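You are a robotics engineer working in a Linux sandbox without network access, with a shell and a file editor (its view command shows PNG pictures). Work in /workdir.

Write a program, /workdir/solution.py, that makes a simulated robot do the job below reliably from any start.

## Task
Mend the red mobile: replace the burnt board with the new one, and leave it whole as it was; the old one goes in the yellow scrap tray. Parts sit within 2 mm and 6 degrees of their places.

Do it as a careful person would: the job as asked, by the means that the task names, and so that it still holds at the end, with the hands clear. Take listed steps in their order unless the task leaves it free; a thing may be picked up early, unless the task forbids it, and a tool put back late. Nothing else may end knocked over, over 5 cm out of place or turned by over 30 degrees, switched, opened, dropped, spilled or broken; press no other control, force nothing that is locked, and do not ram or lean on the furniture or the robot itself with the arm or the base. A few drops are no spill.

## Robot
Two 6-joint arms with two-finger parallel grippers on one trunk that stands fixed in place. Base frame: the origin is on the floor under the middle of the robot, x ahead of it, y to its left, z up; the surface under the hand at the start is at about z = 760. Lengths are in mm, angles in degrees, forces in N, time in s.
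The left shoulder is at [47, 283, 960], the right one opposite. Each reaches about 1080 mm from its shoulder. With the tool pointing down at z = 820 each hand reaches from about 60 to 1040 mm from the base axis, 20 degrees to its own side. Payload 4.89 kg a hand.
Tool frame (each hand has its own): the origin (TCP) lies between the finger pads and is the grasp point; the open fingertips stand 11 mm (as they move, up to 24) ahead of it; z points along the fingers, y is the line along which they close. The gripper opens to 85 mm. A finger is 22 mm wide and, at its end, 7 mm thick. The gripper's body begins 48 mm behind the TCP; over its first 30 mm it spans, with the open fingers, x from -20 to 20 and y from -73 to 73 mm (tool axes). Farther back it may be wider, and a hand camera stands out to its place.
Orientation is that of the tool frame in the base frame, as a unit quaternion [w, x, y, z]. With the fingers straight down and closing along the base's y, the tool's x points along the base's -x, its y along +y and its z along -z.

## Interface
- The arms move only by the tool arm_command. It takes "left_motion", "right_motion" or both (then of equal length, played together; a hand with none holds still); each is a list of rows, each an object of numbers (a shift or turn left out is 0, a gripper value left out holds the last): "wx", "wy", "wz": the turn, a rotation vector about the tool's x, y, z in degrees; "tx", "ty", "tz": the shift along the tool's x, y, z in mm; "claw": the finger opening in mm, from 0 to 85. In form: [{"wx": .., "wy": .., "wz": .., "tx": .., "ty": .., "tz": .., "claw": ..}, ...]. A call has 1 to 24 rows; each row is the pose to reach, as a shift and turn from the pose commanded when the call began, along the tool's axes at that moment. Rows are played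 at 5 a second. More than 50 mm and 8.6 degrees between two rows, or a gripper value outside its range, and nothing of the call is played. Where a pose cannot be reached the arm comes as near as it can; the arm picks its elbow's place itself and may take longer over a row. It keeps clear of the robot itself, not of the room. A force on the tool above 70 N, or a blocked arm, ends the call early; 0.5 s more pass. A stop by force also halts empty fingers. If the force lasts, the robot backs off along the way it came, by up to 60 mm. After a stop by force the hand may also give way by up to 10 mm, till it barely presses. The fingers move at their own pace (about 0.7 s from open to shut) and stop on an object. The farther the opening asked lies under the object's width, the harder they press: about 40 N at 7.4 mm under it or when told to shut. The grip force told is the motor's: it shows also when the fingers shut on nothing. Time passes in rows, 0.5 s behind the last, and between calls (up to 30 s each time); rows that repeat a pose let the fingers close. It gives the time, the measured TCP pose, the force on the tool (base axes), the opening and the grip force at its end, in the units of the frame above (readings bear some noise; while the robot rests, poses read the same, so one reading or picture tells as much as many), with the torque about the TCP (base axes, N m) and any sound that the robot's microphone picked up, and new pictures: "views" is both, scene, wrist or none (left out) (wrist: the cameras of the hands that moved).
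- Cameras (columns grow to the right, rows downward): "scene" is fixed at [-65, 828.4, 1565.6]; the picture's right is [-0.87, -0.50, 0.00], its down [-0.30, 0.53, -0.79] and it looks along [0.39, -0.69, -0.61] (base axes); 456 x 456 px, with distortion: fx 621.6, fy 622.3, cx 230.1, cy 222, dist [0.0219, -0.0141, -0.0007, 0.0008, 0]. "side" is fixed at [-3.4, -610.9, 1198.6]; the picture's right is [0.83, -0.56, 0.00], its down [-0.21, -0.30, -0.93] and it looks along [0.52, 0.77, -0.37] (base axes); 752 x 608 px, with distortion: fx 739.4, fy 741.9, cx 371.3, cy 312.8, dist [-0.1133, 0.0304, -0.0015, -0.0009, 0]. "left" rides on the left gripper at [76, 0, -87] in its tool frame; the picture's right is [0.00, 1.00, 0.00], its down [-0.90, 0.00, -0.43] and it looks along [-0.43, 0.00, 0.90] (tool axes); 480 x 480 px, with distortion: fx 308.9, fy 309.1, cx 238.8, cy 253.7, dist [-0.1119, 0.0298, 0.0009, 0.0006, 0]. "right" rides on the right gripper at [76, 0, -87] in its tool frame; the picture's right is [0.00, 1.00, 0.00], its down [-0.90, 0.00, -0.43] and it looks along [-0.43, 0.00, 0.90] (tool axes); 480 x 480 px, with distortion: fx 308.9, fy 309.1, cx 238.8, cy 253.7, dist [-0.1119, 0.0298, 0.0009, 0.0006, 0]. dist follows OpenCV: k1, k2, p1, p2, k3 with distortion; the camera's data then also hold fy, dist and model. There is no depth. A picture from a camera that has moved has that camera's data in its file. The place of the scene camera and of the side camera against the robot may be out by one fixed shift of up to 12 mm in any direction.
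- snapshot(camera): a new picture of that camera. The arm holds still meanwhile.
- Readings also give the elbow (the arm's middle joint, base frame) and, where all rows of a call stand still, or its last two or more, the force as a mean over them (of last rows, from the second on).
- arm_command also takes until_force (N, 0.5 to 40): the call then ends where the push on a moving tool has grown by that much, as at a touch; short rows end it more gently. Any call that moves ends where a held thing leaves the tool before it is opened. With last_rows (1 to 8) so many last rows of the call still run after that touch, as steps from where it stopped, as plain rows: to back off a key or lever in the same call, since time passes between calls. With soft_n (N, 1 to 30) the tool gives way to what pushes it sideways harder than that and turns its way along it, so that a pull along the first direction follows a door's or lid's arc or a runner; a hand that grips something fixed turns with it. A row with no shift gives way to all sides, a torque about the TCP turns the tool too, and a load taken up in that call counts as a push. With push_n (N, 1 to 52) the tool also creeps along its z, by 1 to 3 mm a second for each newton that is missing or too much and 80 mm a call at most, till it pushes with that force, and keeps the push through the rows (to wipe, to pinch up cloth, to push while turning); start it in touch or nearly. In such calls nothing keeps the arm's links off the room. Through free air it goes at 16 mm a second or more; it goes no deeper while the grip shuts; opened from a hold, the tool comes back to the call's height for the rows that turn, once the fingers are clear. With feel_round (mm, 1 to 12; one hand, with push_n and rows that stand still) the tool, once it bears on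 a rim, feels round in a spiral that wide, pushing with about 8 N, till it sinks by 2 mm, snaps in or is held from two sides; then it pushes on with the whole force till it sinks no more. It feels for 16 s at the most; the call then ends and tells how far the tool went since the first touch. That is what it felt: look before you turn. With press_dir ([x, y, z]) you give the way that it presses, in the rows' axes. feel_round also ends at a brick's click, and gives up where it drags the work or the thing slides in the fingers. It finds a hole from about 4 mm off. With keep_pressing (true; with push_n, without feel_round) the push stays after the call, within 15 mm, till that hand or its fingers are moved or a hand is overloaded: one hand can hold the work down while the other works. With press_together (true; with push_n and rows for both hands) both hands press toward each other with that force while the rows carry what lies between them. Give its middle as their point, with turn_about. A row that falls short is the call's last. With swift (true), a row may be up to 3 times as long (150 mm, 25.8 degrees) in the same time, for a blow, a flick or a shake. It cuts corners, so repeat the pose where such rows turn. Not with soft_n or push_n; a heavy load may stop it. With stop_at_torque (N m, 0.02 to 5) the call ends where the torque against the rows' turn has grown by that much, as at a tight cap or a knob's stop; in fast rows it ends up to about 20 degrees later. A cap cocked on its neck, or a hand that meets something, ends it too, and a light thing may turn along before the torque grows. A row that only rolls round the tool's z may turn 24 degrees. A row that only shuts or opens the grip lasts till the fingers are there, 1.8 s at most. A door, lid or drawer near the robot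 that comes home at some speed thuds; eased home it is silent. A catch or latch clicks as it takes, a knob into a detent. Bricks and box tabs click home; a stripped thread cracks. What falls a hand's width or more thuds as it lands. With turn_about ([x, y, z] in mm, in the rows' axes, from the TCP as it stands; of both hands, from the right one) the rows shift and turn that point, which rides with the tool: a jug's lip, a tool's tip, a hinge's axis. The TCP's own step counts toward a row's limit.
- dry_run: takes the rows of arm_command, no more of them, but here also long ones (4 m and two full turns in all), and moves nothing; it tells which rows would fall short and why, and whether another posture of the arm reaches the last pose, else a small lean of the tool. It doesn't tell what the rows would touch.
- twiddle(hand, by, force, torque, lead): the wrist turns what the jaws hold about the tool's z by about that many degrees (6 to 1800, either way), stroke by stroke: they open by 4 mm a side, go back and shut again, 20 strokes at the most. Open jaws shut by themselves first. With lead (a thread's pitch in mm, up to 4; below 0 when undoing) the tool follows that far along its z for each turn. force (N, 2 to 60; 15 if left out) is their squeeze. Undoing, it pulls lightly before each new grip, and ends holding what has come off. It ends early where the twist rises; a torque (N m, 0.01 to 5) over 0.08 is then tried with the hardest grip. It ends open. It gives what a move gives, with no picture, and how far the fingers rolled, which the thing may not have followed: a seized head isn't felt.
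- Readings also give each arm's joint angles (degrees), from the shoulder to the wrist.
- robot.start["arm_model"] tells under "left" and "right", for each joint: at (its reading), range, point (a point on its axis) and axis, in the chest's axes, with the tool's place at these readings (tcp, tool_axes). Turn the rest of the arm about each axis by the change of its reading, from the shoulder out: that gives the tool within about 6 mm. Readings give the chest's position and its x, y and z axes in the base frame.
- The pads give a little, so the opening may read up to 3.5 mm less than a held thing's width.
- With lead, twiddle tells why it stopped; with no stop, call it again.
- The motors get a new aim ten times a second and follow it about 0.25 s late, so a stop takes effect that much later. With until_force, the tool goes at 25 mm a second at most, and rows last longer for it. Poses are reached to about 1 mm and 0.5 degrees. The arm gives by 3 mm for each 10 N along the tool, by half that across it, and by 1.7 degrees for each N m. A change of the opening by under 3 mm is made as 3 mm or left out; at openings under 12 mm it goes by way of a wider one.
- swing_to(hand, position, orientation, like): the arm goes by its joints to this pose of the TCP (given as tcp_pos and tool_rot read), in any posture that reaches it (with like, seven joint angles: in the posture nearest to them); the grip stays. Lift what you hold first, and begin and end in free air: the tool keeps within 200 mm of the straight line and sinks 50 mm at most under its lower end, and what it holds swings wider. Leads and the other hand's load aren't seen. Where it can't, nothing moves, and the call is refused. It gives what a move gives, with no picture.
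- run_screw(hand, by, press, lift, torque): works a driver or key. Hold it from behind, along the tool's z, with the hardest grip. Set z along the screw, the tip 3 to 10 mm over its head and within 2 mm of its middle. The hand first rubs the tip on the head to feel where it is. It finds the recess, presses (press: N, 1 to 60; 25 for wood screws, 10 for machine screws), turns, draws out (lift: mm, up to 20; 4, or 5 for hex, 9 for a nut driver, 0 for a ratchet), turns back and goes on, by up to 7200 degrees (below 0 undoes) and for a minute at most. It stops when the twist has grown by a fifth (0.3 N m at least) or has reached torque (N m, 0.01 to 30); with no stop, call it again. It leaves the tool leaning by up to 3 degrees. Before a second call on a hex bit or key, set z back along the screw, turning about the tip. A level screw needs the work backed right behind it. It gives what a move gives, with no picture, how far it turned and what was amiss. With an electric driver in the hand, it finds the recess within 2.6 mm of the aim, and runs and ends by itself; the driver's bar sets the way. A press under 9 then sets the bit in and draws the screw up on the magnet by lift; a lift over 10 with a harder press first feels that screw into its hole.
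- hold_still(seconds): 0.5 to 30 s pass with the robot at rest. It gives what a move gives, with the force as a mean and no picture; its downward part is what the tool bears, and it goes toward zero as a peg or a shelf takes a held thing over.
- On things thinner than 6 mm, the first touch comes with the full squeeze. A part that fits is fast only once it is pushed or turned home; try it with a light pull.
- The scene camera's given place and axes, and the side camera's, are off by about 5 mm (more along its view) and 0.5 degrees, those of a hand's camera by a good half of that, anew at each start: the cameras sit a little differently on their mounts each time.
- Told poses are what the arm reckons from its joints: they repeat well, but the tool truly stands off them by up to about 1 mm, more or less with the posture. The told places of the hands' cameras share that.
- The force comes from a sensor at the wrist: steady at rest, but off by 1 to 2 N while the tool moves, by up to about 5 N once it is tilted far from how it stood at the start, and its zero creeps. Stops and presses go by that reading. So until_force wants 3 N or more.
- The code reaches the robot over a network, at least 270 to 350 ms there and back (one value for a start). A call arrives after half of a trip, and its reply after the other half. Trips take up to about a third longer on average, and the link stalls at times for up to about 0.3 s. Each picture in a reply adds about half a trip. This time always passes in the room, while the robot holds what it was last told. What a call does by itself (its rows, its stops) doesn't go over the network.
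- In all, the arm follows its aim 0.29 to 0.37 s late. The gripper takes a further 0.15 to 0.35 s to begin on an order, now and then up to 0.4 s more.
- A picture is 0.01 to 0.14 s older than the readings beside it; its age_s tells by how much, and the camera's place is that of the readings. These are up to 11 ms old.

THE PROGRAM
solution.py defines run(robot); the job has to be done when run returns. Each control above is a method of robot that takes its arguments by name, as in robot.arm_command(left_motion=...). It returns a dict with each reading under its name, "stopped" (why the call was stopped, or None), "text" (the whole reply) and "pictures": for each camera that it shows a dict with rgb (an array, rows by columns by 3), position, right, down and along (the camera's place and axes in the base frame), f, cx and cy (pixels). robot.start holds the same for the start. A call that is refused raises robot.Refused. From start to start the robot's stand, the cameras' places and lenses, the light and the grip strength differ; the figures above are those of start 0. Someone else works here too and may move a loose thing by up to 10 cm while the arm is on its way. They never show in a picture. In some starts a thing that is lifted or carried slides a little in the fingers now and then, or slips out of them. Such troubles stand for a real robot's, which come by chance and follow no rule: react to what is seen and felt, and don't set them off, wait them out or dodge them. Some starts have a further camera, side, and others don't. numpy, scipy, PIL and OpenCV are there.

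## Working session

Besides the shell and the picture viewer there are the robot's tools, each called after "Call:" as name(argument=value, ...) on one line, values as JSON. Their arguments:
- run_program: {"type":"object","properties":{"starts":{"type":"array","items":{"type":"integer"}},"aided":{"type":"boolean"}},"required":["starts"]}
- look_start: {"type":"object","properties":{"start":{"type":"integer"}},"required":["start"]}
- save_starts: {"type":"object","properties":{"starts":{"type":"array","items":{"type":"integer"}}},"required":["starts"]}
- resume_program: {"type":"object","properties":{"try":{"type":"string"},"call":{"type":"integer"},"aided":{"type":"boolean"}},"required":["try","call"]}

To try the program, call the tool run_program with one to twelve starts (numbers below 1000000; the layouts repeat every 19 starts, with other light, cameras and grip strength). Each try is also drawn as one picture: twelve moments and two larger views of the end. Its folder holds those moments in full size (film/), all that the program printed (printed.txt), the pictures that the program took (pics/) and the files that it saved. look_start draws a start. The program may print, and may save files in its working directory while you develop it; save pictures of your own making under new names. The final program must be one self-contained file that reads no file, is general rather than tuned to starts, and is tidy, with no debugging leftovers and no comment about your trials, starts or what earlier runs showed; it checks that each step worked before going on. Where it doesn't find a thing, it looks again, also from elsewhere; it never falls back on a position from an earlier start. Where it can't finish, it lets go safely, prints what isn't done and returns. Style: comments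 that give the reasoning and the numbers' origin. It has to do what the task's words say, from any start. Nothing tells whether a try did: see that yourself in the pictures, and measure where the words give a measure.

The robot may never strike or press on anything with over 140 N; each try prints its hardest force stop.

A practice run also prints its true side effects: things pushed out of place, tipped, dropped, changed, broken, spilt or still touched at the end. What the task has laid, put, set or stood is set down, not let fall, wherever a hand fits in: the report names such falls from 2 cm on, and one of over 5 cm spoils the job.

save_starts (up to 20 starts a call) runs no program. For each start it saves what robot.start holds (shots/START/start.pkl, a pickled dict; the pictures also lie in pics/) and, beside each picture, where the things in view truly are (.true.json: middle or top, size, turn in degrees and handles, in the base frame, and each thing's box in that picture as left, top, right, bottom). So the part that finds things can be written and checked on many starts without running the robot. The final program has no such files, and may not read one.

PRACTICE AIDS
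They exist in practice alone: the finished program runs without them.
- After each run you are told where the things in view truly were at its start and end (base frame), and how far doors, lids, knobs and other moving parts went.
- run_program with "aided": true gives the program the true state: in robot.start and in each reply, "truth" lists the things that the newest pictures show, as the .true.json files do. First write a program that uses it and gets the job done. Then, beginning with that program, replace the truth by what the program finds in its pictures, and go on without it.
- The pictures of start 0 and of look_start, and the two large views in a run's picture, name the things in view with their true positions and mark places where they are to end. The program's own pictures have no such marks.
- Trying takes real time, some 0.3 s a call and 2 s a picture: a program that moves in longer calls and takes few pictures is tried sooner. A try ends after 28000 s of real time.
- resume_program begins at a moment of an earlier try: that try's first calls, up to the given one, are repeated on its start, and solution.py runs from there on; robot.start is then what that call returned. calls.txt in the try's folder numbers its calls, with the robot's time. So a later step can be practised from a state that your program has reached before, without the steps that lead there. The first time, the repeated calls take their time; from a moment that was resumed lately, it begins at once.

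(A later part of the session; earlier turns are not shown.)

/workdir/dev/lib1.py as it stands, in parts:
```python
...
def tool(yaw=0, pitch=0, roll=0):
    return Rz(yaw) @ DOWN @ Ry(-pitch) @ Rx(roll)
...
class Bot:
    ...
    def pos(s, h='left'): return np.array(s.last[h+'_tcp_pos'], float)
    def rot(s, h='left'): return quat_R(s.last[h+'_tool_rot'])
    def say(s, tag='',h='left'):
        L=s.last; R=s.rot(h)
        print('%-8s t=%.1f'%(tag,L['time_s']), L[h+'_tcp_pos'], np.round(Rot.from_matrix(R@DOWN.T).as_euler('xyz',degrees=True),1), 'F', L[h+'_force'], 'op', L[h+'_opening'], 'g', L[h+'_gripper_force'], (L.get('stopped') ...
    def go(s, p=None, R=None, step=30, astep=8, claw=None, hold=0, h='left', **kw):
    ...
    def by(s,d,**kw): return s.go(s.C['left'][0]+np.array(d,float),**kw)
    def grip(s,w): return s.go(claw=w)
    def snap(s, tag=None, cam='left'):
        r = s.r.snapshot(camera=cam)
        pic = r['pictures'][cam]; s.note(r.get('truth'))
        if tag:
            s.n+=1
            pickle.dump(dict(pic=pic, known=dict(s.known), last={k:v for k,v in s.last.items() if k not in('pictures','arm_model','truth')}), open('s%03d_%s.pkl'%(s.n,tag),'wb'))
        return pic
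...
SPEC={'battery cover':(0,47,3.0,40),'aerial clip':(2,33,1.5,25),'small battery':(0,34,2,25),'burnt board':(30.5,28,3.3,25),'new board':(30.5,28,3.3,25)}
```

Call:
resume_program(try="runs/009_start12", call=140, aided=true)

```text
start 12: the program ran to its end; ended at 329 s after 40 calls; force stops 0; side effects: kp board is still touched; picture: runs/020_start12/film.png
truly, at the start (base frame, mm): new board middle [415.0, 165.0, 777.0], turned -90.0 degrees; keypad shell middle [405.0, -10.0, 787.0], turned -90.0 degrees; battery cover middle [405.0, -10.0, 792.0], turned -90.0 degrees; yellow scrap tray top [395.0, -215.0, 770.0], turned -90.0 degrees; leaflet middle [595.0, 30.0, 893.0], turned -90.0 degrees; suction cup middle [600.0, 290.0, 781.0], turned 90.0 degrees; scrap tray middle [395.0, -215.0, 775.0], turned -90.0 degrees; cleaning brush middle [762.0, -267.0, 772.0], turned 63.0 degrees; sim card middle [730.0, -405.0, 762.0], turned 92.0 degrees; precision screwdriver middle [736.0, -227.0, 770.0], turned 61.0 degrees; sim card middle [730.0, -426.0, 762.0], turned -177.0 degrees; volume key middle [713.0, -457.0, 763.0], turned 67.0 degrees; phone holder middle [405.0, -17.0, 775.0], turned -90.0 degrees; sim tray middle [737.0, -448.0, 765.0], turned 95.0 degrees; fingerprint sensor middle [761.0, -419.0, 763.0], turned 86.0 degrees; screwdriver swivel cap middle [766.0, -175.0, 770.0], turned to -0.0 degrees (shut 0.0, open 360.0)
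truly, at the end (base frame, mm): new board middle [405.0, -23.0, 798.0], turned -90.0 degrees; small battery middle [290.0, 100.0, 769.0], turned -90.0 degrees; keypad shell middle [405.0, -10.0, 787.0], turned -90.0 degrees; aerial clip middle [290.0, 35.0, 769.0], turned -90.0 degrees; battery cover middle [290.0, -60.0, 772.0], turned -90.0 degrees; burnt board middle [394.0, -215.0, 774.0], turned -90.0 degrees; yellow scrap tray top [395.0, -215.0, 770.0], turned -90.0 degrees; phone holder middle [405.0, -17.0, 775.0], turned -90.0 degrees; job board middle [355.0, -10.0, 766.0], turned -90.0 degrees; leaflet middle [595.0, 30.0, 893.0], turned -90.0 degrees; scrap tray middle [395.0, -215.0, 775.0], turned -90.0 degrees; picture frame middle [503.0, -676.0, 818.0], turned 90.0 degrees; suction cup middle [600.0, 290.0, 781.0], turned 90.0 degrees; inner frame middle [785.0, -108.0, 766.0], turned -1.0 degrees; back cover middle [789.0, -105.0, 761.0], turned 1.0 degrees; screwdriver swivel cap middle [766.0, -175.0, 770.0], turned to -0.0 degrees (shut 0.0, open 360.0)
truly, parts that move: screwdriver swivel cap turns from 0 (shut) to 360 (open) degrees: -0 at the start, -0 to -0 on the way, -0 at the end
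rce: 18.6 | left_joint angles: [35.4, 22.5, 0.0, 117.3, 140.5, 89.9, -52.5] | left_elbow: [188.1, 319.9, 13
feel     t=288.6 [404.6, 9.3, 812.7] [  0.5  -0.7 -87.9] F [1.1, 0.2, 1.6] op 28.4 g 18.6 stopped in row 2 (left hand): it sank and bears again, or is held from two sides; the commanded pose is now th {'the left tool went since the first touch': [0.3, -0.4, -1.6]}
       truth new board [405.0, -22.0, 790.0] -89.0 1 [786.0, 794.0]
up       t=290.4 [404.5, 9.5, 819.3] [  0.5  -0.7 -87.9] F [0.7, 1.2, -0.5] op 28.4 g 18.4  
touch    t=294.4 [404.8, 7.1, 815.0] [  0.    0.2 -90. ] F [-0.3, 0.9, 1.2] op 28.4 g 18.0 stopped in row 9 (left hand): the force on the tool changed by as much as was asked; the commanded pose now li 
    time_s: 308.2 | left_tcp_pos: [405.6, 8.5, 811.9] | left_tool_rot: [-0.007, 0.705, 0.709, 0.004] | left_force: [-0.5, 1.1, 1.3] | left_mean force: [0.59, 0.77, 8.07] | left_ft_torque: [-0.11, 0.13, -0.01] | left_opening: 28.1 | left_gripper_force: 17.6 | left_joint angles: [35.8, 23.1, 0.0, 115.9, 138.3, 90.6, -53.9] | left_elbow: [191.1, 317.0, 
feel     t=308.2 [405.6, 8.5, 811.9] [ -0.2   0.9 -89.7] F [-0.5, 1.1, 1.3] op 28.1 g 17.6 stopped in row 2 (left hand): it sank and bears again, or is held from two sides; the commanded pose is now th {'the left tool went since the first touch': [0.7, 1.5, -2.3]}
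       truth new board [405.0, -22.0, 790.0] -90.0 0 [786.0, 794.0]
up       t=310.0 [405.4, 8.8, 818.8] [ -0.2   0.9 -89.7] F [0.0, 1.4, 0.1] op 28.1 g 17.7  
touch    t=314.6 [405.1, 8.8, 812.3] [  0.5   0.  -90.2] F [1.1, -0.6, -0.4] op 28.1 g 18.2 stopped in row 11 (left hand): the force on the tool changed by as much as was asked; the commanded pose now l 
    time_s: 326.8 | left_tcp_pos: [405.6, 8.5, 812.0] | left_tool_rot: [0.001, 0.708, 0.707, -0.006] | left_force: [-0.2, 1.2, 0.8] | left_mean force: [0.18, 0.8, 7.57] | left_ft_torque: [-0.01, -0.08, -0.02] | left_opening: 28.1 | left_gripper_force: 18.2 | left_joint angles: [35.3, 22.8, 0.0, 116.6, 139.4, 89.4, -54.9] | left_elbow: [191.1, 319.0, 
feel     t=326.8 [405.6, 8.5, 812.0] [ -0.4  -0.6 -90.1] F [-0.2, 1.2, 0.8] op 28.1 g 18.2 stopped in row 2 (left hand): it sank and bears again, or is held from two sides; the commanded pose is now th {'the left tool went since the first touch': [0.5, -0.2, -0.1]}
       truth new board [405.0, -23.0, 791.0] -90.0 2 [786.0, 796.0]
up       t=328.6 [405.3, 8.5, 819.3] [ -0.4  -0.6 -90.1] F [-0.6, 1.4, -0.1] op 28.1 g 17.9
```

```bash
cd /workdir; for r in 019 020; do tail -n +8 runs/${r}_start12/printed.txt | cut -c1-330 | sed 's/stopped in row.*//' ; done
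```

```text
       truth scrap tray [395.0, -215.0, 775.0] -90.0 0 [766.0, 784.0]
       truth leaflet [595.0, 30.0, 893.0] -90.0 0 [760.0, 1025.0]
start    t=257.1 [405.4, -30.4, 818.8] [ -0.2  -0.1 -90. ] F [0.1, 0.1, 0.1] op 33.9 g 20.1  
touch    t=261.2 [406.4, -31.0, 814.7] [ -0.2  -0.1 -90. ] F [0.1, 0.6, 1.8] op 33.9 g 20.8 
dither   t=267.1 [405.5, -29.2, 813.1] [  0.    0.2 -90. ] F [-0.9, 0.6, 3.1] op 33.9 g 20.5  
       truth small battery [405.0, -29.0, 791.0] -90.0 0 [788.0, 794.0]
       truth burnt board [395.0, -215.0, 774.0] -90.0 0 [770.0, 777.0]
up       t=268.9 [405.6, -29.1, 817.9] [  0.2   0.3 -89.8] F [-0.6, 0.7, -0.6] op 33.9 g 20.5  
touch    t=272.6 [404.0, -29.1, 814.7] [  0.2   0.3 -89.8] F [0.6, 0.7, 1.0] op 33.9 g 20.2 
dither   t=278.4 [404.7, -29.2, 812.9] [  0.1   0.2 -89.8] F [0.5, 1.5, 3.2] op 33.9 g 20.6  
       truth small battery [404.0, -29.0, 791.0] -90.0 0 [788.0, 794.0]
       truth burnt board [394.0, -215.0, 774.0] -90.0 0 [770.0, 777.0]
up       t=280.2 [404.5, -29.1, 818.1] [  0.2   0.3 -89.8] F [-0.1, -0.1, 0.4] op 33.9 g 21.0  
touch    t=284.1 [404.9, -31.4, 814.8] [  0.1   0.2 -89.8] F [0.4, -0.2, 1.3] op 33.9 g 20.4 
dither   t=289.9 [405.8, -29.5, 813.1] [  0.    0.2 -89.8] F [-0.4, 2.6, 6.5] op 33.9 g 20.5  
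       truth small battery [405.0, -30.0, 791.0] -90.0 0 [788.0, 794.0]
up       t=291.8 [405.3, -29.4, 817.5] [  0.2  -0.1 -89.9] F [0.1, 0.1, -0.7] op 33.9 g 20.8  
touch    t=295.6 [403.7, -29.5, 814.7] [  0.2  -0.  -89.9] F [0.1, 0.5, 1.5] op 33.9 g 20.3 
dither   t=301.4 [404.7, -29.5, 812.8] [ -0.1   0.1 -89.8] F [0.3, 1.1, 4.1] op 33.9 g 20.3  
       truth small battery [404.0, -30.0, 791.0] -90.0 0 [788.0, 794.0]
up       t=303.3 [404.6, -29.6, 817.9] [ -0.2   0.  -89.8] F [0.0, 0.7, 0.3] op 33.9 g 20.6  
touch    t=306.9 [406.3, -31.8, 814.9] [ -0.2  -0.  -90.4] F [-0.1, 1.3, 0.5] op 33.9 g 20.4 
    time_s: 324.6 | left_tcp_pos: [405.0, -28.5, 812.8] | left_tool_rot: [0.002, 0.701, 0.713, 0.001] | left_force: [1.9, -5.7, 5.4] | left_mean force: [-0.39, 1.98, 7.42] | left_ft_torque: [-0.1, -0.12, -0.2] | left_opening: 33.9 | left_gripper_force: 20.8 | left_joint angles: [38.7, 25.6, 0.0, 111.9, 137.7, 90.0, -50.2] | left
feel     t=324.6 [405.0, -28.5, 812.8] [  0.2  -0.1 -89. ] F [1.9, -5.7, 5.4] op 33.9 g 20.8  {'the left tool went since the first touch': [-1.5, 3.5, -1.7]}
       truth new board [405.0, -21.0, 790.0] -90.0 0 [786.0, 794.0]
       truth small battery [405.0, -29.0, 791.0] -89.0 0 [788.0, 794.0]
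       truth keypad shell [405.0, -9.0, 787.0] -90.0 0 [782.0, 791.0]
up       t=326.4 [403.6, -27.5, 815.8] [ -0.1   0.1 -88.1] F [0.5, -2.7, -1.6] op 33.9 g 20.5  
touch    t=329.8 [401.9, -27.7, 814.3] [ -0.3   0.5 -88.5] F [0.4, -0.3, 1.3] op 33.9 g 20.4 
    time_s: 340.8 | left_tcp_pos: [397.1, -27.3, 814.3] | left_tool_rot: [-0.001, 0.705, 0.709, 0.002] | left_force: [-0.2, -0.9, 1.7] | left_mean force: [-0.48, -0.23, 7.5] | left_ft_torque: [-0.01, -0.03, -0.03] | left_opening: 33.9 | left_gripper_force: 21.0 | left_joint angles: [39.3, 25.0, 0.0, 112.5, 137.4, 90.3, -50.3] | 
feel     t=340.8 [397.1, -27.3, 814.3] [  0.1   0.2 -89.7] F [-0.2, -0.9, 1.7] op 33.9 g 21.0 
       truth small battery [397.0, -27.0, 793.0] -90.0 1 [790.0, 796.0]
up       t=342.5 [396.9, -27.0, 818.8] [  0.1   0.2 -89.7] F [-0.2, 1.3, -0.3] op 33.9 g 20.7  
touch    t=347.0 [405.0, -31.3, 813.8] [  0.2   0.2 -90.1] F [0.9, 0.8, 1.6] op 33.9 g 20.9 
    time_s: 364.6 | left_tcp_pos: [403.5, -29.3, 812.6] | left_tool_rot: [0.001, 0.703, 0.711, 0.001] | left_force: [3.5, -0.8, 4.1] | left_mean force: [-0.02, 0.4, 7.28] | left_ft_torque: [-0.13, -0.1, -0.08] | left_opening: 33.9 | left_gripper_force: 20.0 | left_joint angles: [38.9, 25.6, 0.0, 111.7, 137.4, 90.0, -50.4] | left
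feel     t=364.6 [403.5, -29.3, 812.6] [  0.2  -0.  -89.4] F [3.5, -0.8, 4.1] op 33.9 g 20.0  {'the left tool went since the first touch': [-1.3, 2.3, -0.5]}
       truth new board [403.0, -21.0, 790.0] -90.0 0 [786.0, 794.0]
       truth small battery [403.0, -29.0, 792.0] -89.0 2 [788.0, 795.0]
       truth keypad shell [404.0, -9.0, 787.0] -90.0 0 [782.0, 791.0]
       truth phone holder [404.0, -17.0, 775.0] -90.0 0 [766.0, 785.0]
up       t=366.4 [401.7, -27.8, 816.9] [  0.    0.  -88.7] F [0.3, 1.1, -0.4] op 33.9 g 20.4  
touch    t=370.3 [401.7, -28.5, 813.8] [  0.    0.  -89.2] F [0.3, 0.4, 0.4] op 33.9 g 20.5 
    time_s: 382.5 | left_tcp_pos: [404.3, -29.0, 813.0] | left_tool_rot: [-0.002, 0.711, 0.703, -0.004] | left_force: [-1.6, 0.1, 1.1] | left_mean force: [0.59, -0.2, 7.91] | left_ft_torque: [-0.06, -0.08, 0.0] | left_opening: 33.9 | left_gripper_force: 20.5 | left_joint angles: [38.6, 25.7, 0.0, 111.5, 136.8, 89.5, -52.1] | lef
feel     t=382.5 [404.3, -29.0, 813.0] [ -0.5  -0.2 -90.6] F [-1.6, 0.1, 1.1] op 33.9 g 20.5 
       truth new board [404.0, -21.0, 790.0] -90.0 0 [786.0, 794.0]
       truth small battery [404.0, -29.0, 792.0] -91.0 2 [788.0, 796.0]
       truth keypad shell [403.0, -9.0, 787.0] -90.0 0 [782.0, 791.0]
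       truth phone holder [403.0, -17.0, 775.0] -90.0 0 [766.0, 785.0]
up       t=384.3 [404.3, -29.0, 818.9] [ -0.5  -0.2 -90.8] F [0.2, 0.6, -0.8] op 33.9 g 20.3  
       truth leaflet [595.0, 30.0, 893.0] -90.0 0 [760.0, 1025.0]
       truth scrap tray [395.0, -215.0, 775.0] -90.0 0 [766.0, 784.0]
start    t=213.6 [405.5, 8.8, 818.8] [ -0.1  -0.1 -89.8] F [-0.4, 0.8, 0.7] op 28.1 g 17.5  
touch    t=217.4 [405.8, 7.0, 815.0] [ -0.1  -0.2 -89.8] F [-0.2, 0.9, 1.3] op 28.1 g 18.0 
dither   t=223.3 [405.2, 8.9, 812.7] [ -0.4  -0.4 -89.9] F [0.2, 0.5, 5.0] op 28.1 g 18.2  
       truth new board [405.0, -22.0, 790.0] -90.0 0 [786.0, 794.0]
up       t=225.1 [405.3, 9.1, 817.6] [ -0.4  -0.4 -89.9] F [-0.4, 0.0, 0.0] op 28.1 g 17.8  
touch    t=228.9 [404.2, 10.7, 814.8] [ -0.   -0.2 -89.9] F [-0.5, 0.6, 0.5] op 28.1 g 17.9 
dither   t=234.7 [405.2, 9.1, 812.8] [ -0.3  -0.2 -89.8] F [0.0, -0.2, 3.2] op 28.1 g 18.0  
up       t=236.5 [405.3, 8.8, 817.7] [ -0.2  -0.3 -89.8] F [-0.2, 0.5, -0.7] op 28.1 g 17.6  
touch    t=240.2 [405.3, 6.5, 814.4] [ -0.2  -0.3 -89.8] F [0.6, 1.3, 1.7] op 28.1 g 17.6 
dither   t=246.1 [405.1, 8.2, 812.9] [  0.1  -0.1 -89.9] F [-0.6, 1.2, 3.3] op 28.1 g 17.8  
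       truth new board [405.0, -22.0, 790.0] -90.0 1 [786.0, 795.0]
up       t=247.8 [405.1, 7.9, 818.0] [  0.2  -0.2 -89.8] F [-0.5, 0.5, 0.4] op 28.1 g 17.9  
touch    t=251.7 [403.9, 8.1, 815.1] [  0.3  -0.3 -89.8] F [-0.4, 0.0, 0.6] op 28.1 g 17.4 
dither   t=257.6 [405.1, 9.1, 812.9] [ -0.3  -0.3 -89.8] F [0.0, -0.3, 3.6] op 28.1 g 17.8  
       truth new board [405.0, -21.0, 790.0] -90.0 1 [786.0, 795.0]
up       t=259.3 [405.0, 9.2, 817.8] [ -0.2  -0.4 -89.8] F [0.3, 0.4, -0.3] op 28.1 g 17.9  
touch    t=263.0 [406.7, 6.5, 814.5] [  0.2  -0.1 -89.8] F [0.4, 0.1, 0.4] op 28.1 g 18.5 
    time_s: 273.1 | left_tcp_pos: [405.1, 9.2, 812.9] | left_tool_rot: [-0.001, 0.705, 0.709, -0.003] | left_force: [0.7, 0.0, 1.7] | left_mean force: [0.45, 1.77, 7.99] | left_ft_torque: [-0.04, 0.07, -0.02] | left_opening: 28.1 | left_gripper_force: 18.4 | left_joint angles: [35.3, 22.7, 0.0, 116.6, 139.1, 89.6, -54.3] | left_
feel     t=273.1 [405.1, 9.2, 812.9] [ -0.3  -0.2 -89.7] F [0.7, 0.0, 1.7] op 28.1 g 18.4 
       truth new board [405.0, -22.0, 790.0] -90.0 1 [786.0, 794.0]
up       t=274.9 [405.1, 9.2, 818.6] [ -0.3  -0.2 -89.7] F [0.2, 0.8, -0.2] op 28.1 g 18.3  
touch    t=279.1 [404.3, 9.9, 814.7] [ -0.1  -0.1 -90. ] F [0.0, 0.2, 0.6] op 28.1 g 17.8 
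    time_s: 288.6 | left_tcp_pos: [404.6, 9.3, 812.7] | left_tool_rot: [0.007, 0.694, 0.72, -0.001] | left_force: [1.1, 0.2, 1.6] | left_mean force: [0.09, 0.35, 7.77] | left_ft_torque: [-0.09, 0.06, -0.02] | left_opening: 28.4 | left_gripper_force: 18.6 | left_joint angles: [35.4, 22.5, 0.0, 117.3, 140.5, 89.9, -52.5] | left_el
feel     t=288.6 [404.6, 9.3, 812.7] [  0.5  -0.7 -87.9] F [1.1, 0.2, 1.6] op 28.4 g 18.6 
       truth new board [405.0, -22.0, 790.0] -89.0 1 [786.0, 794.0]
up       t=290.4 [404.5, 9.5, 819.3] [  0.5  -0.7 -87.9] F [0.7, 1.2, -0.5] op 28.4 g 18.4  
touch    t=294.4 [404.8, 7.1, 815.0] [  0.    0.2 -90. ] F [-0.3, 0.9, 1.2] op 28.4 g 18.0 
    time_s: 308.2 | left_tcp_pos: [405.6, 8.5, 811.9] | left_tool_rot: [-0.007, 0.705, 0.709, 0.004] | left_force: [-0.5, 1.1, 1.3] | left_mean force: [0.59, 0.77, 8.07] | left_ft_torque: [-0.11, 0.13, -0.01] | left_opening: 28.1 | left_gripper_force: 17.6 | left_joint angles: [35.8, 23.1, 0.0, 115.9, 138.3, 90.6, -53.9] | left_
feel     t=308.2 [405.6, 8.5, 811.9] [ -0.2   0.9 -89.7] F [-0.5, 1.1, 1.3] op 28.1 g 17.6 
       truth new board [405.0, -22.0, 790.0] -90.0 0 [786.0, 794.0]
up       t=310.0 [405.4, 8.8, 818.8] [ -0.2   0.9 -89.7] F [0.0, 1.4, 0.1] op 28.1 g 17.7  
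touch    t=314.6 [405.1, 8.8, 812.3] [  0.5   0.  -90.2] F [1.1, -0.6, -0.4] op 28.1 g 18.2 
    time_s: 326.8 | left_tcp_pos: [405.6, 8.5, 812.0] | left_tool_rot: [0.001, 0.708, 0.707, -0.006] | left_force: [-0.2, 1.2, 0.8] | left_mean force: [0.18, 0.8, 7.57] | left_ft_torque: [-0.01, -0.08, -0.02] | left_opening: 28.1 | left_gripper_force: 18.2 | left_joint angles: [35.3, 22.8, 0.0, 116.6, 139.4, 89.4, -54.9] | left_
feel     t=326.8 [405.6, 8.5, 812.0] [ -0.4  -0.6 -90.1] F [-0.2, 1.2, 0.8] op 28.1 g 18.2 
       truth new board [405.0, -23.0, 791.0] -90.0 2 [786.0, 796.0]
up       t=328.6 [405.3, 8.5, 819.3] [ -0.4  -0.6 -90.1] F [-0.6, 1.4, -0.1] op 28.1 g 17.9  
```

```bash
cd /workdir/dev; cat > e11.py <<'E'
def run(robot):
    b = Bot(robot); b.say('start')
    z=b.pos()[2]
    name={47:'battery cover',28:'new board',34:'small battery',33:'aerial clip'}[int(round(b.last['left_opening']))]
    g=np.array([405,-10+{'battery cover':0,'new board':-12,'small battery':-20,'aerial clip':18}[name]+SPEC[name][0]],float)
    R=tool(-90)
    b.C['left']=[b.pos(),R]
    zh=z+0.5; zl=z-9
    def sync(): b.C['left']=[b.pos(),b.rot()]
    b.grip(0); b.say('shut')
    for dx,dy in [(1.5,-1.3),(-1.3,1.5),(0,-2.0),(-2,0.3),(0.3,0)]:
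        b.go([*(g+[dx,dy]),zh],R,hold=1)
        b.go([*(g+[dx,dy]),zl],R,step=0.8,until_force=3); b.last['stopped']=None; b.say('touch')
        rows=[]
        for k in range(22):
            r=0.6+1.6*min(1,k/14); a=k*math.pi/3.5
            rows.append(dict(tx=r*math.cos(a),ty=r*math.sin(a)))
        rows+=[{},{}]
        b.last=robot.arm_command(left_motion=rows,push_n=4,soft_n=2)
        b.say('dither')
        for F in ((10,16,22,28) if name=='aerial clip' else (15,24,30,36,42)):
            b.last=robot.arm_command(left_motion=[{}]*8,push_n=F,soft_n=3); b.say('push%d'%F)
            if 'heard' in b.last: break
        sync()
        b.snap()
        b.by([0,0,0.0]); b.say('same')
        b.go([*b.pos()[:2],zh],step=1); b.say('up')
        b.snap()
E
cat lib1.py e11.py > ../solution.py
```

```text
(no output)
```

Call:
resume_program(try="runs/009_start12", call=196, aided=true)

```text
start 12: the program ran to its end; ended at 422 s after 54 calls; force stops 0; side effects: kp shell is still touched; kp board is still touched; kp aerial is still touched; picture: runs/021_start12/film.png
truly, at the start (base frame, mm): new board middle [415.0, 165.0, 777.0], turned -90.0 degrees; keypad shell middle [405.0, -10.0, 787.0], turned -90.0 degrees; battery cover middle [405.0, -10.0, 792.0], turned -90.0 degrees; yellow scrap tray top [395.0, -215.0, 770.0], turned -90.0 degrees; leaflet middle [595.0, 30.0, 893.0], turned -90.0 degrees; suction cup middle [600.0, 290.0, 781.0], turned 90.0 degrees; scrap tray middle [395.0, -215.0, 775.0], turned -90.0 degrees; cleaning brush middle [762.0, -267.0, 772.0], turned 63.0 degrees; sim card middle [730.0, -405.0, 762.0], turned 92.0 degrees; precision screwdriver middle [736.0, -227.0, 770.0], turned 61.0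 degrees; sim card middle [730.0, -426.0, 762.0], turned -177.0 degrees; volume key middle [713.0, -457.0, 763.0], turned 67.0 degrees; phone holder middle [405.0, -17.0, 775.0], turned -90.0 degrees; sim tray middle [737.0, -448.0, 765.0], turned 95.0 degrees; fingerprint sensor middle [761.0, -419.0, 763.0], turned 86.0 degrees; screwdriver swivel cap middle [766.0, -175.0, 770.0], turned to -0.0 degrees (shut 0.0, open 360.0)
truly, at the end (base frame, mm): new board middle [403.0, -21.0, 790.0], turned -89.0 degrees; small battery middle [403.0, -29.0, 791.0], turned -89.0 degrees; keypad shell middle [404.0, -9.0, 787.0], turned -89.0 degrees; aerial clip middle [403.0, 9.0, 793.0], turned -90.0 degrees; battery cover middle [290.0, -60.0, 772.0], turned -90.0 degrees; burnt board middle [395.0, -215.0, 774.0], turned -90.0 degrees; yellow scrap tray top [395.0, -215.0, 770.0], turned -90.0 degrees; phone holder middle [404.0, -16.0, 775.0], turned -89.0 degrees; job board middle [355.0, -10.0, 766.0], turned -90.0 degrees; leaflet middle [595.0, 30.0, 893.0], turned -90.0 degrees; scrap tray middle [395.0, -215.0, 775.0], turned -90.0 degrees; picture frame middle [503.0, -676.0, 818.0], turned 90.0 degrees; suction cup middle [600.0, 290.0, 781.0], turned 90.0 degrees; inner frame middle [785.0, -108.0, 766.0], turned -1.0 degrees; back cover middle [789.0, -105.0, 761.0], turned 1.0 degrees; screwdriver swivel cap middle [766.0, -175.0, 770.0], turned to -0.0 degrees (shut 0.0, open 360.0)
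truly, parts that move: screwdriver swivel cap turns from 0 (shut) to 360 (open) degrees: -0 at the start, -0 to -0 on the way, -0 at the end
 t=356.3 [403.4, 11.4, 811.3] [ -0.2   0.2 -90. ] F [-1.5, 1.1, 5.6] op 32.8 g 30.3  
push10   t=358.9 [403.4, 11.4, 811.3] [ -0.2   0.2 -90. ] F [-2.0, 1.5, 8.2] op 32.8 g 29.9  
push16   t=361.6 [403.4, 11.4, 811.3] [ -0.1   0.1 -90. ] F [-2.3, 0.8, 15.2] op 32.8 g 29.7  
push22   t=364.2 [403.4, 11.5, 811.2] [  0.   0. -90.] F [0.3, 1.0, 19.5] op 32.8 g 30.0  
push28   t=366.9 [403.4, 11.5, 811.2] [  0.   0. -90.] F [-1.3, 2.4, 27.0] op 32.8 g 30.3  
       truth keypad shell [404.0, -8.0, 787.0] -89.0 0 [782.0, 791.0]
same     t=368.7 [403.4, 11.4, 811.2] [  0.   0. -90.] F [-1.5, 2.0, 26.7] op 32.8 g 30.2  
up       t=371.9 [403.3, 11.4, 811.3] [  0.    0.2 -90. ] F [4.5, -2.8, 0.9] op 32.8 g 30.0  
touch    t=375.5 [403.3, 11.4, 811.3] [  0.    0.2 -90. ] F [1.8, 1.7, 0.3] op 32.8 g 30.2  
dither   t=381.3 [403.4, 11.4, 811.3] [ -0.3   0.3 -89.8] F [-0.3, 1.4, 5.5] op 32.8 g 30.1  
push10   t=384.0 [403.4, 11.4, 811.3] [ -0.3   0.3 -89.8] F [-2.2, 2.4, 10.9] op 32.8 g 30.3  
push16   t=386.6 [403.4, 11.4, 811.3] [ -0.2   0.1 -89.8] F [-2.0, 1.1, 15.3] op 32.8 g 30.0  
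push22   t=389.3 [403.4, 11.4, 811.2] [ -0.2   0.  -89.8] F [-2.2, 0.2, 21.9] op 32.8 g 30.0  
push28   t=391.9 [403.4, 11.4, 811.2] [  0.    0.  -89.8] F [-1.5, 3.2, 29.7] op 32.8 g 30.3  
       truth new board [404.0, -21.0, 790.0] -89.0 0 [786.0, 794.0]
same     t=393.7 [403.4, 11.4, 811.1] [  0.    0.  -89.8] F [-1.2, 3.4, 29.0] op 32.8 g 29.4  
up       t=396.7 [403.4, 11.4, 811.2] [ -0.2   0.  -89.8] F [1.7, -3.6, 4.2] op 32.8 g 30.5  
       truth new board [403.0, -21.0, 790.0] -89.0 0 [786.0, 794.0]
touch    t=400.4 [403.5, 11.3, 811.2] [ -0.2   0.3 -90.1] F [0.2, 0.5, 0.9] op 32.8 g 30.0  
dither   t=406.3 [403.5, 11.3, 811.2] [ -0.2   0.4 -90.2] F [-1.3, 1.2, 5.6] op 32.8 g 30.3  
push10   t=408.9 [403.5, 11.3, 811.2] [ -0.2   0.4 -90.2] F [-2.6, 2.2, 10.5] op 33.1 g 29.7  
push16   t=411.6 [403.5, 11.3, 811.2] [ -0.2   0.2 -90.2] F [-2.4, 1.7, 17.3] op 32.8 g 29.6  
push22   t=414.2 [403.4, 11.3, 811.2] [ -0.    0.2 -90.2] F [-0.4, 1.8, 21.3] op 32.8 g 29.8  
push28   t=416.9 [403.4, 11.3, 811.2] [ -0.    0.2 -90.2] F [-1.3, 2.9, 26.9] op 32.8 g 29.8  
       truth keypad shell [404.0, -9.0, 787.0] -89.0 0 [782.0, 791.0]
       truth aerial clip [403.0, 9.0, 793.0] -90.0 0 [790.0, 796.0]
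same     t=418.6 [403.4, 11.3, 811.1] [ -0.    0.2 -90.2] F [-1.1, 3.0, 26.3] op 33.1 g 30.2  
up       t=421.7 [403.4, 11.3, 811.2] [ -0.    0.2 -90.2] F [3.7, -1.7, 3.6] op 32.8 g 30.2
```

Call:
resume_program(try="runs/009_start12", call=233, aided=true)

```text
start 12: the program ran to its end; ended at 490 s after 58 calls; force stops 0; side effects: kp holder is still touched; kp shell is still touched; kp cover is still touched; picture: runs/022_start12/film.png
truly, at the start (base frame, mm): new board middle [415.0, 165.0, 777.0], turned -90.0 degrees; keypad shell middle [405.0, -10.0, 787.0], turned -90.0 degrees; battery cover middle [405.0, -10.0, 792.0], turned -90.0 degrees; yellow scrap tray top [395.0, -215.0, 770.0], turned -90.0 degrees; leaflet middle [595.0, 30.0, 893.0], turned -90.0 degrees; suction cup middle [600.0, 290.0, 781.0], turned 90.0 degrees; scrap tray middle [395.0, -215.0, 775.0], turned -90.0 degrees; cleaning brush middle [762.0, -267.0, 772.0], turned 63.0 degrees; sim card middle [730.0, -405.0, 762.0], turned 92.0 degrees; precision screwdriver middle [736.0, -227.0, 770.0], turned 61.0 degrees; sim card middle [730.0, -426.0, 762.0], turned -177.0 degrees; volume key middle [713.0, -457.0, 763.0], turned 67.0 degrees; phone holder middle [405.0, -17.0, 775.0], turned -90.0 degrees; sim tray middle [737.0, -448.0, 765.0], turned 95.0 degrees; fingerprint sensor middle [761.0, -419.0, 763.0], turned 86.0 degrees; screwdriver swivel cap middle [766.0, -175.0, 770.0], turned to -0.0 degrees (shut 0.0, open 360.0)
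truly, at the end (base frame, mm): keypad shell middle [405.0, -10.0, 786.0], turned -90.0 degrees; battery cover middle [405.0, -10.0, 792.0], turned -90.0 degrees; burnt board middle [395.0, -215.0, 774.0], turned -90.0 degrees; yellow scrap tray top [395.0, -215.0, 770.0], turned -90.0 degrees; phone holder middle [405.0, -17.0, 775.0], turned -90.0 degrees; job board middle [355.0, -10.0, 766.0], turned -90.0 degrees; leaflet middle [595.0, 30.0, 893.0], turned -90.0 degrees; scrap tray middle [395.0, -215.0, 775.0], turned -90.0 degrees; picture frame middle [503.0, -676.0, 818.0], turned 90.0 degrees; suction cup middle [600.0, 290.0, 781.0], turned 90.0 degrees; inner frame middle [785.0, -108.0, 766.0], turned -1.0 degrees; precision screwdriver middle [736.0, -227.0, 770.0], turned 61.0 degrees; back cover middle [789.0, -105.0, 761.0], turned 1.0 degrees; screwdriver swivel cap middle [766.0, -175.0, 770.0], turned to -0.0 degrees (shut 0.0, open 360.0); cleaning brush middle [762.0, -267.0, 772.0], turned 63.0 degrees
truly, parts that move: screwdriver swivel cap turns from 0 (shut) to 360 (open) degrees: -0 at the start, -0 to -0 on the way, -0 at the end
0. ] F [4.2, -0.1, 0.6] op 46.7 g 29.7  
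dither   t=414.7 [405.3, -10.0, 806.6] [  0.    0.2 -90. ] F [-0.2, 1.7, 4.0] op 46.7 g 29.7  
push15   t=417.4 [405.3, -10.0, 806.5] [  0.    0.2 -90. ] F [-1.2, 1.0, 12.6] op 46.7 g 30.4  
push24   t=420.0 [405.4, -10.0, 806.5] [ -0.1   0.1 -90. ] F [-2.5, 0.4, 25.1] op 46.7 g 30.2  
push30   t=422.7 [405.4, -10.1, 806.4] [  0.    0.2 -90. ] F [-1.3, 3.4, 30.3] op 46.7 g 30.4  
push36   t=425.3 [405.4, -10.0, 806.4] [  0.    0.2 -90. ] F [-0.8, 2.0, 37.1] op 46.7 g 30.2  
push42   t=427.9 [405.4, -10.0, 806.4] [  0.   0. -90.] F [-0.2, 0.2, 41.4] op 46.7 g 30.0  
same     t=429.8 [405.4, -10.0, 806.4] [  0.   0. -90.] F [-0.3, 0.3, 41.4] op 46.7 g 30.2  
up       t=433.2 [405.3, -10.0, 806.5] [  0.    0.2 -90. ] F [3.6, -2.9, 14.4] op 46.7 g 30.4  
touch    t=436.9 [405.2, -9.9, 806.6] [  0.2   0.  -90. ] F [1.1, 0.0, 1.5] op 46.7 g 30.5  
dither   t=442.7 [405.2, -9.9, 806.6] [  0.   0. -90.] F [-0.5, 0.9, 5.6] op 46.7 g 30.3  
push15   t=445.4 [405.3, -9.9, 806.5] [  0.2   0.  -90. ] F [-0.2, -0.4, 12.5] op 46.7 g 30.1  
push24   t=448.0 [405.3, -9.9, 806.4] [  0.2   0.  -90. ] F [-2.4, 1.5, 22.6] op 46.7 g 30.5  
push30   t=450.7 [405.3, -9.9, 806.4] [  0.1  -0.1 -90. ] F [0.5, 2.2, 29.3] op 46.7 g 29.9  
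push36   t=453.3 [405.3, -9.9, 806.4] [  0.1  -0.1 -90. ] F [-0.8, 2.8, 34.1] op 46.7 g 30.4  
push42   t=456.0 [405.3, -9.9, 806.4] [  0.1  -0.1 -90. ] F [-0.5, 1.3, 41.2] op 46.7 g 30.6  
same     t=457.7 [405.3, -9.9, 806.4] [  0.1  -0.1 -90. ] F [-0.2, 1.5, 41.0] op 46.7 g 30.2  
up       t=461.2 [405.3, -9.9, 806.5] [  0.1  -0.1 -89.8] F [4.8, -3.7, 13.7] op 46.7 g 30.3  
touch    t=464.6 [405.2, -9.9, 806.6] [  0.1  -0.1 -90. ] F [2.2, -3.0, 0.3] op 46.7 g 30.3  
dither   t=470.5 [405.2, -9.9, 806.6] [  0.   0. -90.] F [-1.0, 0.9, 5.3] op 46.7 g 30.2  
push15   t=473.1 [405.2, -9.8, 806.5] [  0.   -0.2 -90. ] F [-0.9, 0.1, 15.0] op 46.7 g 30.1  
push24   t=475.8 [405.3, -9.9, 806.4] [  0.   -0.2 -90. ] F [-2.2, 1.7, 22.5] op 46.7 g 29.8  
push30   t=478.4 [405.3, -9.9, 806.4] [  0.1  -0.1 -90. ] F [0.2, 2.2, 29.3] op 46.7 g 30.3  
push36   t=481.0 [405.3, -9.9, 806.4] [  0.1  -0.1 -90. ] F [-0.6, 3.0, 34.5] op 46.7 g 30.0  
push42   t=483.7 [405.4, -9.6, 805.9] [  0.1  -0.1 -90. ] F [-0.8, 1.9, 43.9] op 46.7 g 30.3  
same     t=485.5 [405.4, -9.6, 805.9] [  0.1  -0.1 -90. ] F [-1.1, 1.7, 43.1] op 46.7 g 30.3  
up       t=488.9 [405.3, -9.6, 806.1] [  0.1  -0.1 -90. ] F [4.7, -3.9, 13.4] op 46.7 g 30.1
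```

```bash
cd /workdir; for r in 021 022; do tail -n +8 runs/${r}_start12/printed.txt | grep -v "^!!\|None\|burnt" | cut -c1-150 | head -48 ; done
```

```text
       truth leaflet [595.0, 30.0, 893.0] -90.0 0 [760.0, 1025.0]
       truth scrap tray [395.0, -215.0, 775.0] -90.0 0 [766.0, 784.0]
start    t=300.0 [405.8, 10.1, 820.7] [  0.   -0.2 -90.2] F [0.3, 0.7, 0.3] op 33.1 g 18.1  
shut     t=301.9 [405.8, 10.1, 820.6] [  0.   -0.2 -90.2] F [0.4, 1.1, 0.6] op 33.1 g 30.2  
touch    t=306.0 [405.6, 9.5, 815.3] [  0.    0.  -90.2] F [-1.2, 3.1, 0.7] op 33.1 g 30.3  
dither   t=311.8 [405.1, 11.1, 814.2] [  0.5  -1.5 -90.2] F [0.9, 0.2, 3.5] op 33.1 g 30.1  
push10   t=314.5 [405.6, 10.4, 813.9] [  0.5  -1.6 -90.2] F [-0.3, 1.6, 10.6] op 33.1 g 29.8  
push16   t=317.1 [405.2, 10.7, 812.8] [  0.7  -1.7 -90.3] F [-1.0, 0.8, 16.0] op 33.1 g 29.8  {'heard': 'snap'}
       truth aerial clip [405.0, 8.0, 793.0] -90.0 1 [789.0, 796.0]
same     t=318.9 [405.2, 10.7, 812.5] [  0.7  -2.  -90.3] F [0.0, 0.4, 15.4] op 33.1 g 30.6  
up       t=321.7 [404.9, 10.7, 812.6] [  0.3  -1.6 -90. ] F [3.5, -3.2, -6.8] op 33.1 g 30.5  
       truth aerial clip [405.0, 8.0, 793.0] -91.0 1 [790.0, 796.0]
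touch    t=325.6 [403.5, 11.5, 812.7] [ -0.5  -0.2 -89.5] F [0.8, -0.1, 0.6] op 33.1 g 30.1  
dither   t=331.4 [403.5, 11.4, 812.7] [ -0.3   0.  -89.7] F [-0.9, 0.5, 5.6] op 33.1 g 30.3  
push10   t=334.1 [403.5, 11.4, 812.7] [ -0.3   0.  -89.7] F [-1.7, 1.4, 10.5] op 33.1 g 30.2  
push16   t=336.7 [403.5, 11.4, 812.6] [ -0.2  -0.1 -89.7] F [-1.9, 0.0, 15.5] op 32.8 g 30.8  
push22   t=339.4 [403.4, 11.5, 812.2] [ -0.2   0.  -89.7] F [-0.9, 3.2, 21.1] op 32.8 g 30.3  
push28   t=342.0 [403.3, 11.5, 811.4] [  0.1  -0.2 -89.7] F [-1.0, 2.0, 26.9] op 32.8 g 30.1  
       truth new board [404.0, -21.0, 790.0] -89.0 0 [786.0, 794.0]
       truth small battery [404.0, -29.0, 791.0] -89.0 0 [788.0, 794.0]
       truth keypad shell [403.0, -8.0, 787.0] -89.0 0 [782.0, 791.0]
       truth aerial clip [403.0, 10.0, 793.0] -90.0 1 [790.0, 796.0]
       truth phone holder [404.0, -16.0, 775.0] -89.0 0 [766.0, 785.0]
same     t=343.8 [403.3, 11.6, 811.3] [  0.1  -0.1 -89.6] F [-0.7, 2.1, 26.6] op 33.1 g 30.0  
up       t=346.8 [403.3, 11.6, 811.3] [ -0.1  -0.1 -89.7] F [1.3, -4.3, 3.8] op 32.8 g 29.5  
       truth new board [403.0, -21.0, 790.0] -89.0 0 [786.0, 794.0]
       truth small battery [403.0, -29.0, 791.0] -89.0 0 [788.0, 794.0]
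       truth aerial clip [403.0, 10.0, 793.0] -90.0 0 [790.0, 796.0]
touch    t=350.4 [403.5, 11.3, 811.3] [ -0.2   0.4 -90. ] F [-1.8, 2.5, 1.8] op 32.8 g 30.2  
dither   t=356.3 [403.4, 11.4, 811.3] [ -0.2   0.2 -90. ] F [-1.5, 1.1, 5.6] op 32.8 g 30.3  
push10   t=358.9 [403.4, 11.4, 811.3] [ -0.2   0.2 -90. ] F [-2.0, 1.5, 8.2] op 32.8 g 29.9  
push16   t=361.6 [403.4, 11.4, 811.3] [ -0.1   0.1 -90. ] F [-2.3, 0.8, 15.2] op 32.8 g 29.7  
push22   t=364.2 [403.4, 11.5, 811.2] [  0.   0. -90.] F [0.3, 1.0, 19.5] op 32.8 g 30.0  
push28   t=366.9 [403.4, 11.5, 811.2] [  0.   0. -90.] F [-1.3, 2.4, 27.0] op 32.8 g 30.3  
       truth keypad shell [404.0, -8.0, 787.0] -89.0 0 [782.0, 791.0]
same     t=368.7 [403.4, 11.4, 811.2] [  0.   0. -90.] F [-1.5, 2.0, 26.7] op 32.8 g 30.2  
up       t=371.9 [403.3, 11.4, 811.3] [  0.    0.2 -90. ] F [4.5, -2.8, 0.9] op 32.8 g 30.0  
touch    t=375.5 [403.3, 11.4, 811.3] [  0.    0.2 -90. ] F [1.8, 1.7, 0.3] op 32.8 g 30.2  
dither   t=381.3 [403.4, 11.4, 811.3] [ -0.3   0.3 -89.8] F [-0.3, 1.4, 5.5] op 32.8 g 30.1  
push10   t=384.0 [403.4, 11.4, 811.3] [ -0.3   0.3 -89.8] F [-2.2, 2.4, 10.9] op 32.8 g 30.3  
push16   t=386.6 [403.4, 11.4, 811.3] [ -0.2   0.1 -89.8] F [-2.0, 1.1, 15.3] op 32.8 g 30.0  
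push22   t=389.3 [403.4, 11.4, 811.2] [ -0.2   0.  -89.8] F [-2.2, 0.2, 21.9] op 32.8 g 30.0  
push28   t=391.9 [403.4, 11.4, 811.2] [  0.    0.  -89.8] F [-1.5, 3.2, 29.7] op 32.8 g 30.3  
       truth new board [404.0, -21.0, 790.0] -89.0 0 [786.0, 794.0]
same     t=393.7 [403.4, 11.4, 811.1] [  0.    0.  -89.8] F [-1.2, 3.4, 29.0] op 32.8 g 29.4  
up       t=396.7 [403.4, 11.4, 811.2] [ -0.2   0.  -89.8] F [1.7, -3.6, 4.2] op 32.8 g 30.5  
       truth new board [403.0, -21.0, 790.0] -89.0 0 [786.0, 794.0]
touch    t=400.4 [403.5, 11.3, 811.2] [ -0.2   0.3 -90.1] F [0.2, 0.5, 0.9] op 32.8 g 30.0  
       truth scrap tray [395.0, -215.0, 775.0] -90.0 0 [766.0, 784.0]
start    t=356.6 [405.3, -10.1, 817.0] [  0.   -0.2 -90. ] F [-0.5, 0.0, 0.1] op 46.7 g 29.8  
shut     t=357.8 [405.3, -10.1, 817.1] [  0.   -0.2 -90. ] F [0.2, 0.1, 0.6] op 46.7 g 30.3  
touch    t=362.1 [406.7, -11.3, 811.9] [  0.   -0.2 -90. ] F [-0.2, 0.5, 0.6] op 46.7 g 30.2  
dither   t=367.9 [405.2, -9.2, 811.4] [  0.   -0.2 -90. ] F [0.6, 1.4, 3.3] op 46.7 g 30.9  
push15   t=370.6 [405.5, -9.6, 811.2] [  0.   -0.2 -90. ] F [0.1, 1.0, 13.2] op 46.7 g 30.0  
push24   t=373.2 [405.4, -9.6, 810.1] [  0.   -0.2 -90. ] F [-2.2, 2.5, 22.4] op 46.7 g 30.1  {'heard': 'snap'}
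       truth battery cover [405.0, -10.0, 792.0] -90.0 0 [786.0, 798.0]
same     t=375.0 [405.4, -9.6, 810.1] [  0.   -0.2 -90. ] F [-2.0, 2.6, 22.6] op 46.7 g 30.4  
up       t=377.7 [405.4, -9.6, 810.1] [  0.   -0.2 -90. ] F [1.4, -0.8, 4.7] op 46.7 g 30.7  
touch    t=381.1 [405.4, -9.5, 810.2] [  0.   -0.2 -90. ] F [2.5, -2.4, 0.1] op 46.7 g 30.5  
dither   t=387.0 [405.4, -9.6, 810.2] [  0.   -0.2 -90. ] F [0.4, 1.4, 3.2] op 46.7 g 30.3  
push15   t=389.6 [405.4, -9.5, 810.1] [  0.   -0.2 -90. ] F [-0.3, 1.0, 14.9] op 46.7 g 30.0  
push24   t=392.2 [405.4, -9.6, 810.1] [  0.1  -0.1 -90. ] F [-2.3, 2.9, 25.1] op 46.7 g 30.2  
push30   t=394.9 [405.4, -9.5, 810.0] [  0.1  -0.2 -90. ] F [-2.0, 1.2, 29.2] op 46.7 g 30.3  
push36   t=397.6 [405.3, -9.9, 806.9] [  0.4  -0.2 -90. ] F [-1.2, 3.2, 33.2] op 46.7 g 30.8  
push42   t=400.2 [405.4, -9.9, 806.4] [  0.1  -0.1 -90. ] F [-1.0, 2.5, 41.5] op 46.7 g 30.9  
       truth keypad shell [405.0, -10.0, 786.0] -90.0 0 [782.0, 791.0]
same     t=402.0 [405.4, -9.9, 806.4] [  0.1  -0.1 -90. ] F [-0.7, 2.4, 41.7] op 46.7 g 30.2  
up       t=405.4 [405.3, -9.9, 806.5] [  0.1  -0.1 -90. ] F [4.6, -3.2, 14.0] op 46.7 g 30.2  
touch    t=408.9 [405.3, -10.0, 806.7] [  0.1  -0.1 -90. ] F [4.2, -0.1, 0.6] op 46.7 g 29.7  
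dither   t=414.7 [405.3, -10.0, 806.6] [  0.    0.2 -90. ] F [-0.2, 1.7, 4.0] op 46.7 g 29.7  
push15   t=417.4 [405.3, -10.0, 806.5] [  0.    0.2 -90. ] F [-1.2, 1.0, 12.6] op 46.7 g 30.4  
push24   t=420.0 [405.4, -10.0, 806.5] [ -0.1   0.1 -90. ] F [-2.5, 0.4, 25.1] op 46.7 g 30.2  
push30   t=422.7 [405.4, -10.1, 806.4] [  0.    0.2 -90. ] F [-1.3, 3.4, 30.3] op 46.7 g 30.4  
push36   t=425.3 [405.4, -10.0, 806.4] [  0.    0.2 -90. ] F [-0.8, 2.0, 37.1] op 46.7 g 30.2  
push42   t=427.9 [405.4, -10.0, 806.4] [  0.   0. -90.] F [-0.2, 0.2, 41.4] op 46.7 g 30.0  
same     t=429.8 [405.4, -10.0, 806.4] [  0.   0. -90.] F [-0.3, 0.3, 41.4] op 46.7 g 30.2  
up       t=433.2 [405.3, -10.0, 806.5] [  0.    0.2 -90. ] F [3.6, -2.9, 14.4] op 46.7 g 30.4  
touch    t=436.9 [405.2, -9.9, 806.6] [  0.2   0.  -90. ] F [1.1, 0.0, 1.5] op 46.7 g 30.5  
dither   t=442.7 [405.2, -9.9, 806.6] [  0.   0. -90.] F [-0.5, 0.9, 5.6] op 46.7 g 30.3  
push15   t=445.4 [405.3, -9.9, 806.5] [  0.2   0.  -90. ] F [-0.2, -0.4, 12.5] op 46.7 g 30.1  
push24   t=448.0 [405.3, -9.9, 806.4] [  0.2   0.  -90. ] F [-2.4, 1.5, 22.6] op 46.7 g 30.5  
push30   t=450.7 [405.3, -9.9, 806.4] [  0.1  -0.1 -90. ] F [0.5, 2.2, 29.3] op 46.7 g 29.9  
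push36   t=453.3 [405.3, -9.9, 806.4] [  0.1  -0.1 -90. ] F [-0.8, 2.8, 34.1] op 46.7 g 30.4  
push42   t=456.0 [405.3, -9.9, 806.4] [  0.1  -0.1 -90. ] F [-0.5, 1.3, 41.2] op 46.7 g 30.6  
same     t=457.7 [405.3, -9.9, 806.4] [  0.1  -0.1 -90. ] F [-0.2, 1.5, 41.0] op 46.7 g 30.2  
up       t=461.2 [405.3, -9.9, 806.5] [  0.1  -0.1 -89.8] F [4.8, -3.7, 13.7] op 46.7 g 30.3  
touch    t=464.6 [405.2, -9.9, 806.6] [  0.1  -0.1 -90. ] F [2.2, -3.0, 0.3] op 46.7 g 30.3  
dither   t=470.5 [405.2, -9.9, 806.6] [  0.   0. -90.] F [-1.0, 0.9, 5.3] op 46.7 g 30.2  
push15   t=473.1 [405.2, -9.8, 806.5] [  0.   -0.2 -90. ] F [-0.9, 0.1, 15.0] op 46.7 g 30.1  
push24   t=475.8 [405.3, -9.9, 806.4] [  0.   -0.2 -90. ] F [-2.2, 1.7, 22.5] op 46.7 g 29.8  
push30   t=478.4 [405.3, -9.9, 806.4] [  0.1  -0.1 -90. ] F [0.2, 2.2, 29.3] op 46.7 g 30.3  
push36   t=481.0 [405.3, -9.9, 806.4] [  0.1  -0.1 -90. ] F [-0.6, 3.0, 34.5] op 46.7 g 30.0  
push42   t=483.7 [405.4, -9.6, 805.9] [  0.1  -0.1 -90. ] F [-0.8, 1.9, 43.9] op 46.7 g 30.3  
same     t=485.5 [405.4, -9.6, 805.9] [  0.1  -0.1 -90. ] F [-1.1, 1.7, 43.1] op 46.7 g 30.3  
up       t=488.9 [405.3, -9.6, 806.1] [  0.1  -0.1 -90. ] F [4.7, -3.9, 13.4] op 46.7 g 30.1  
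```

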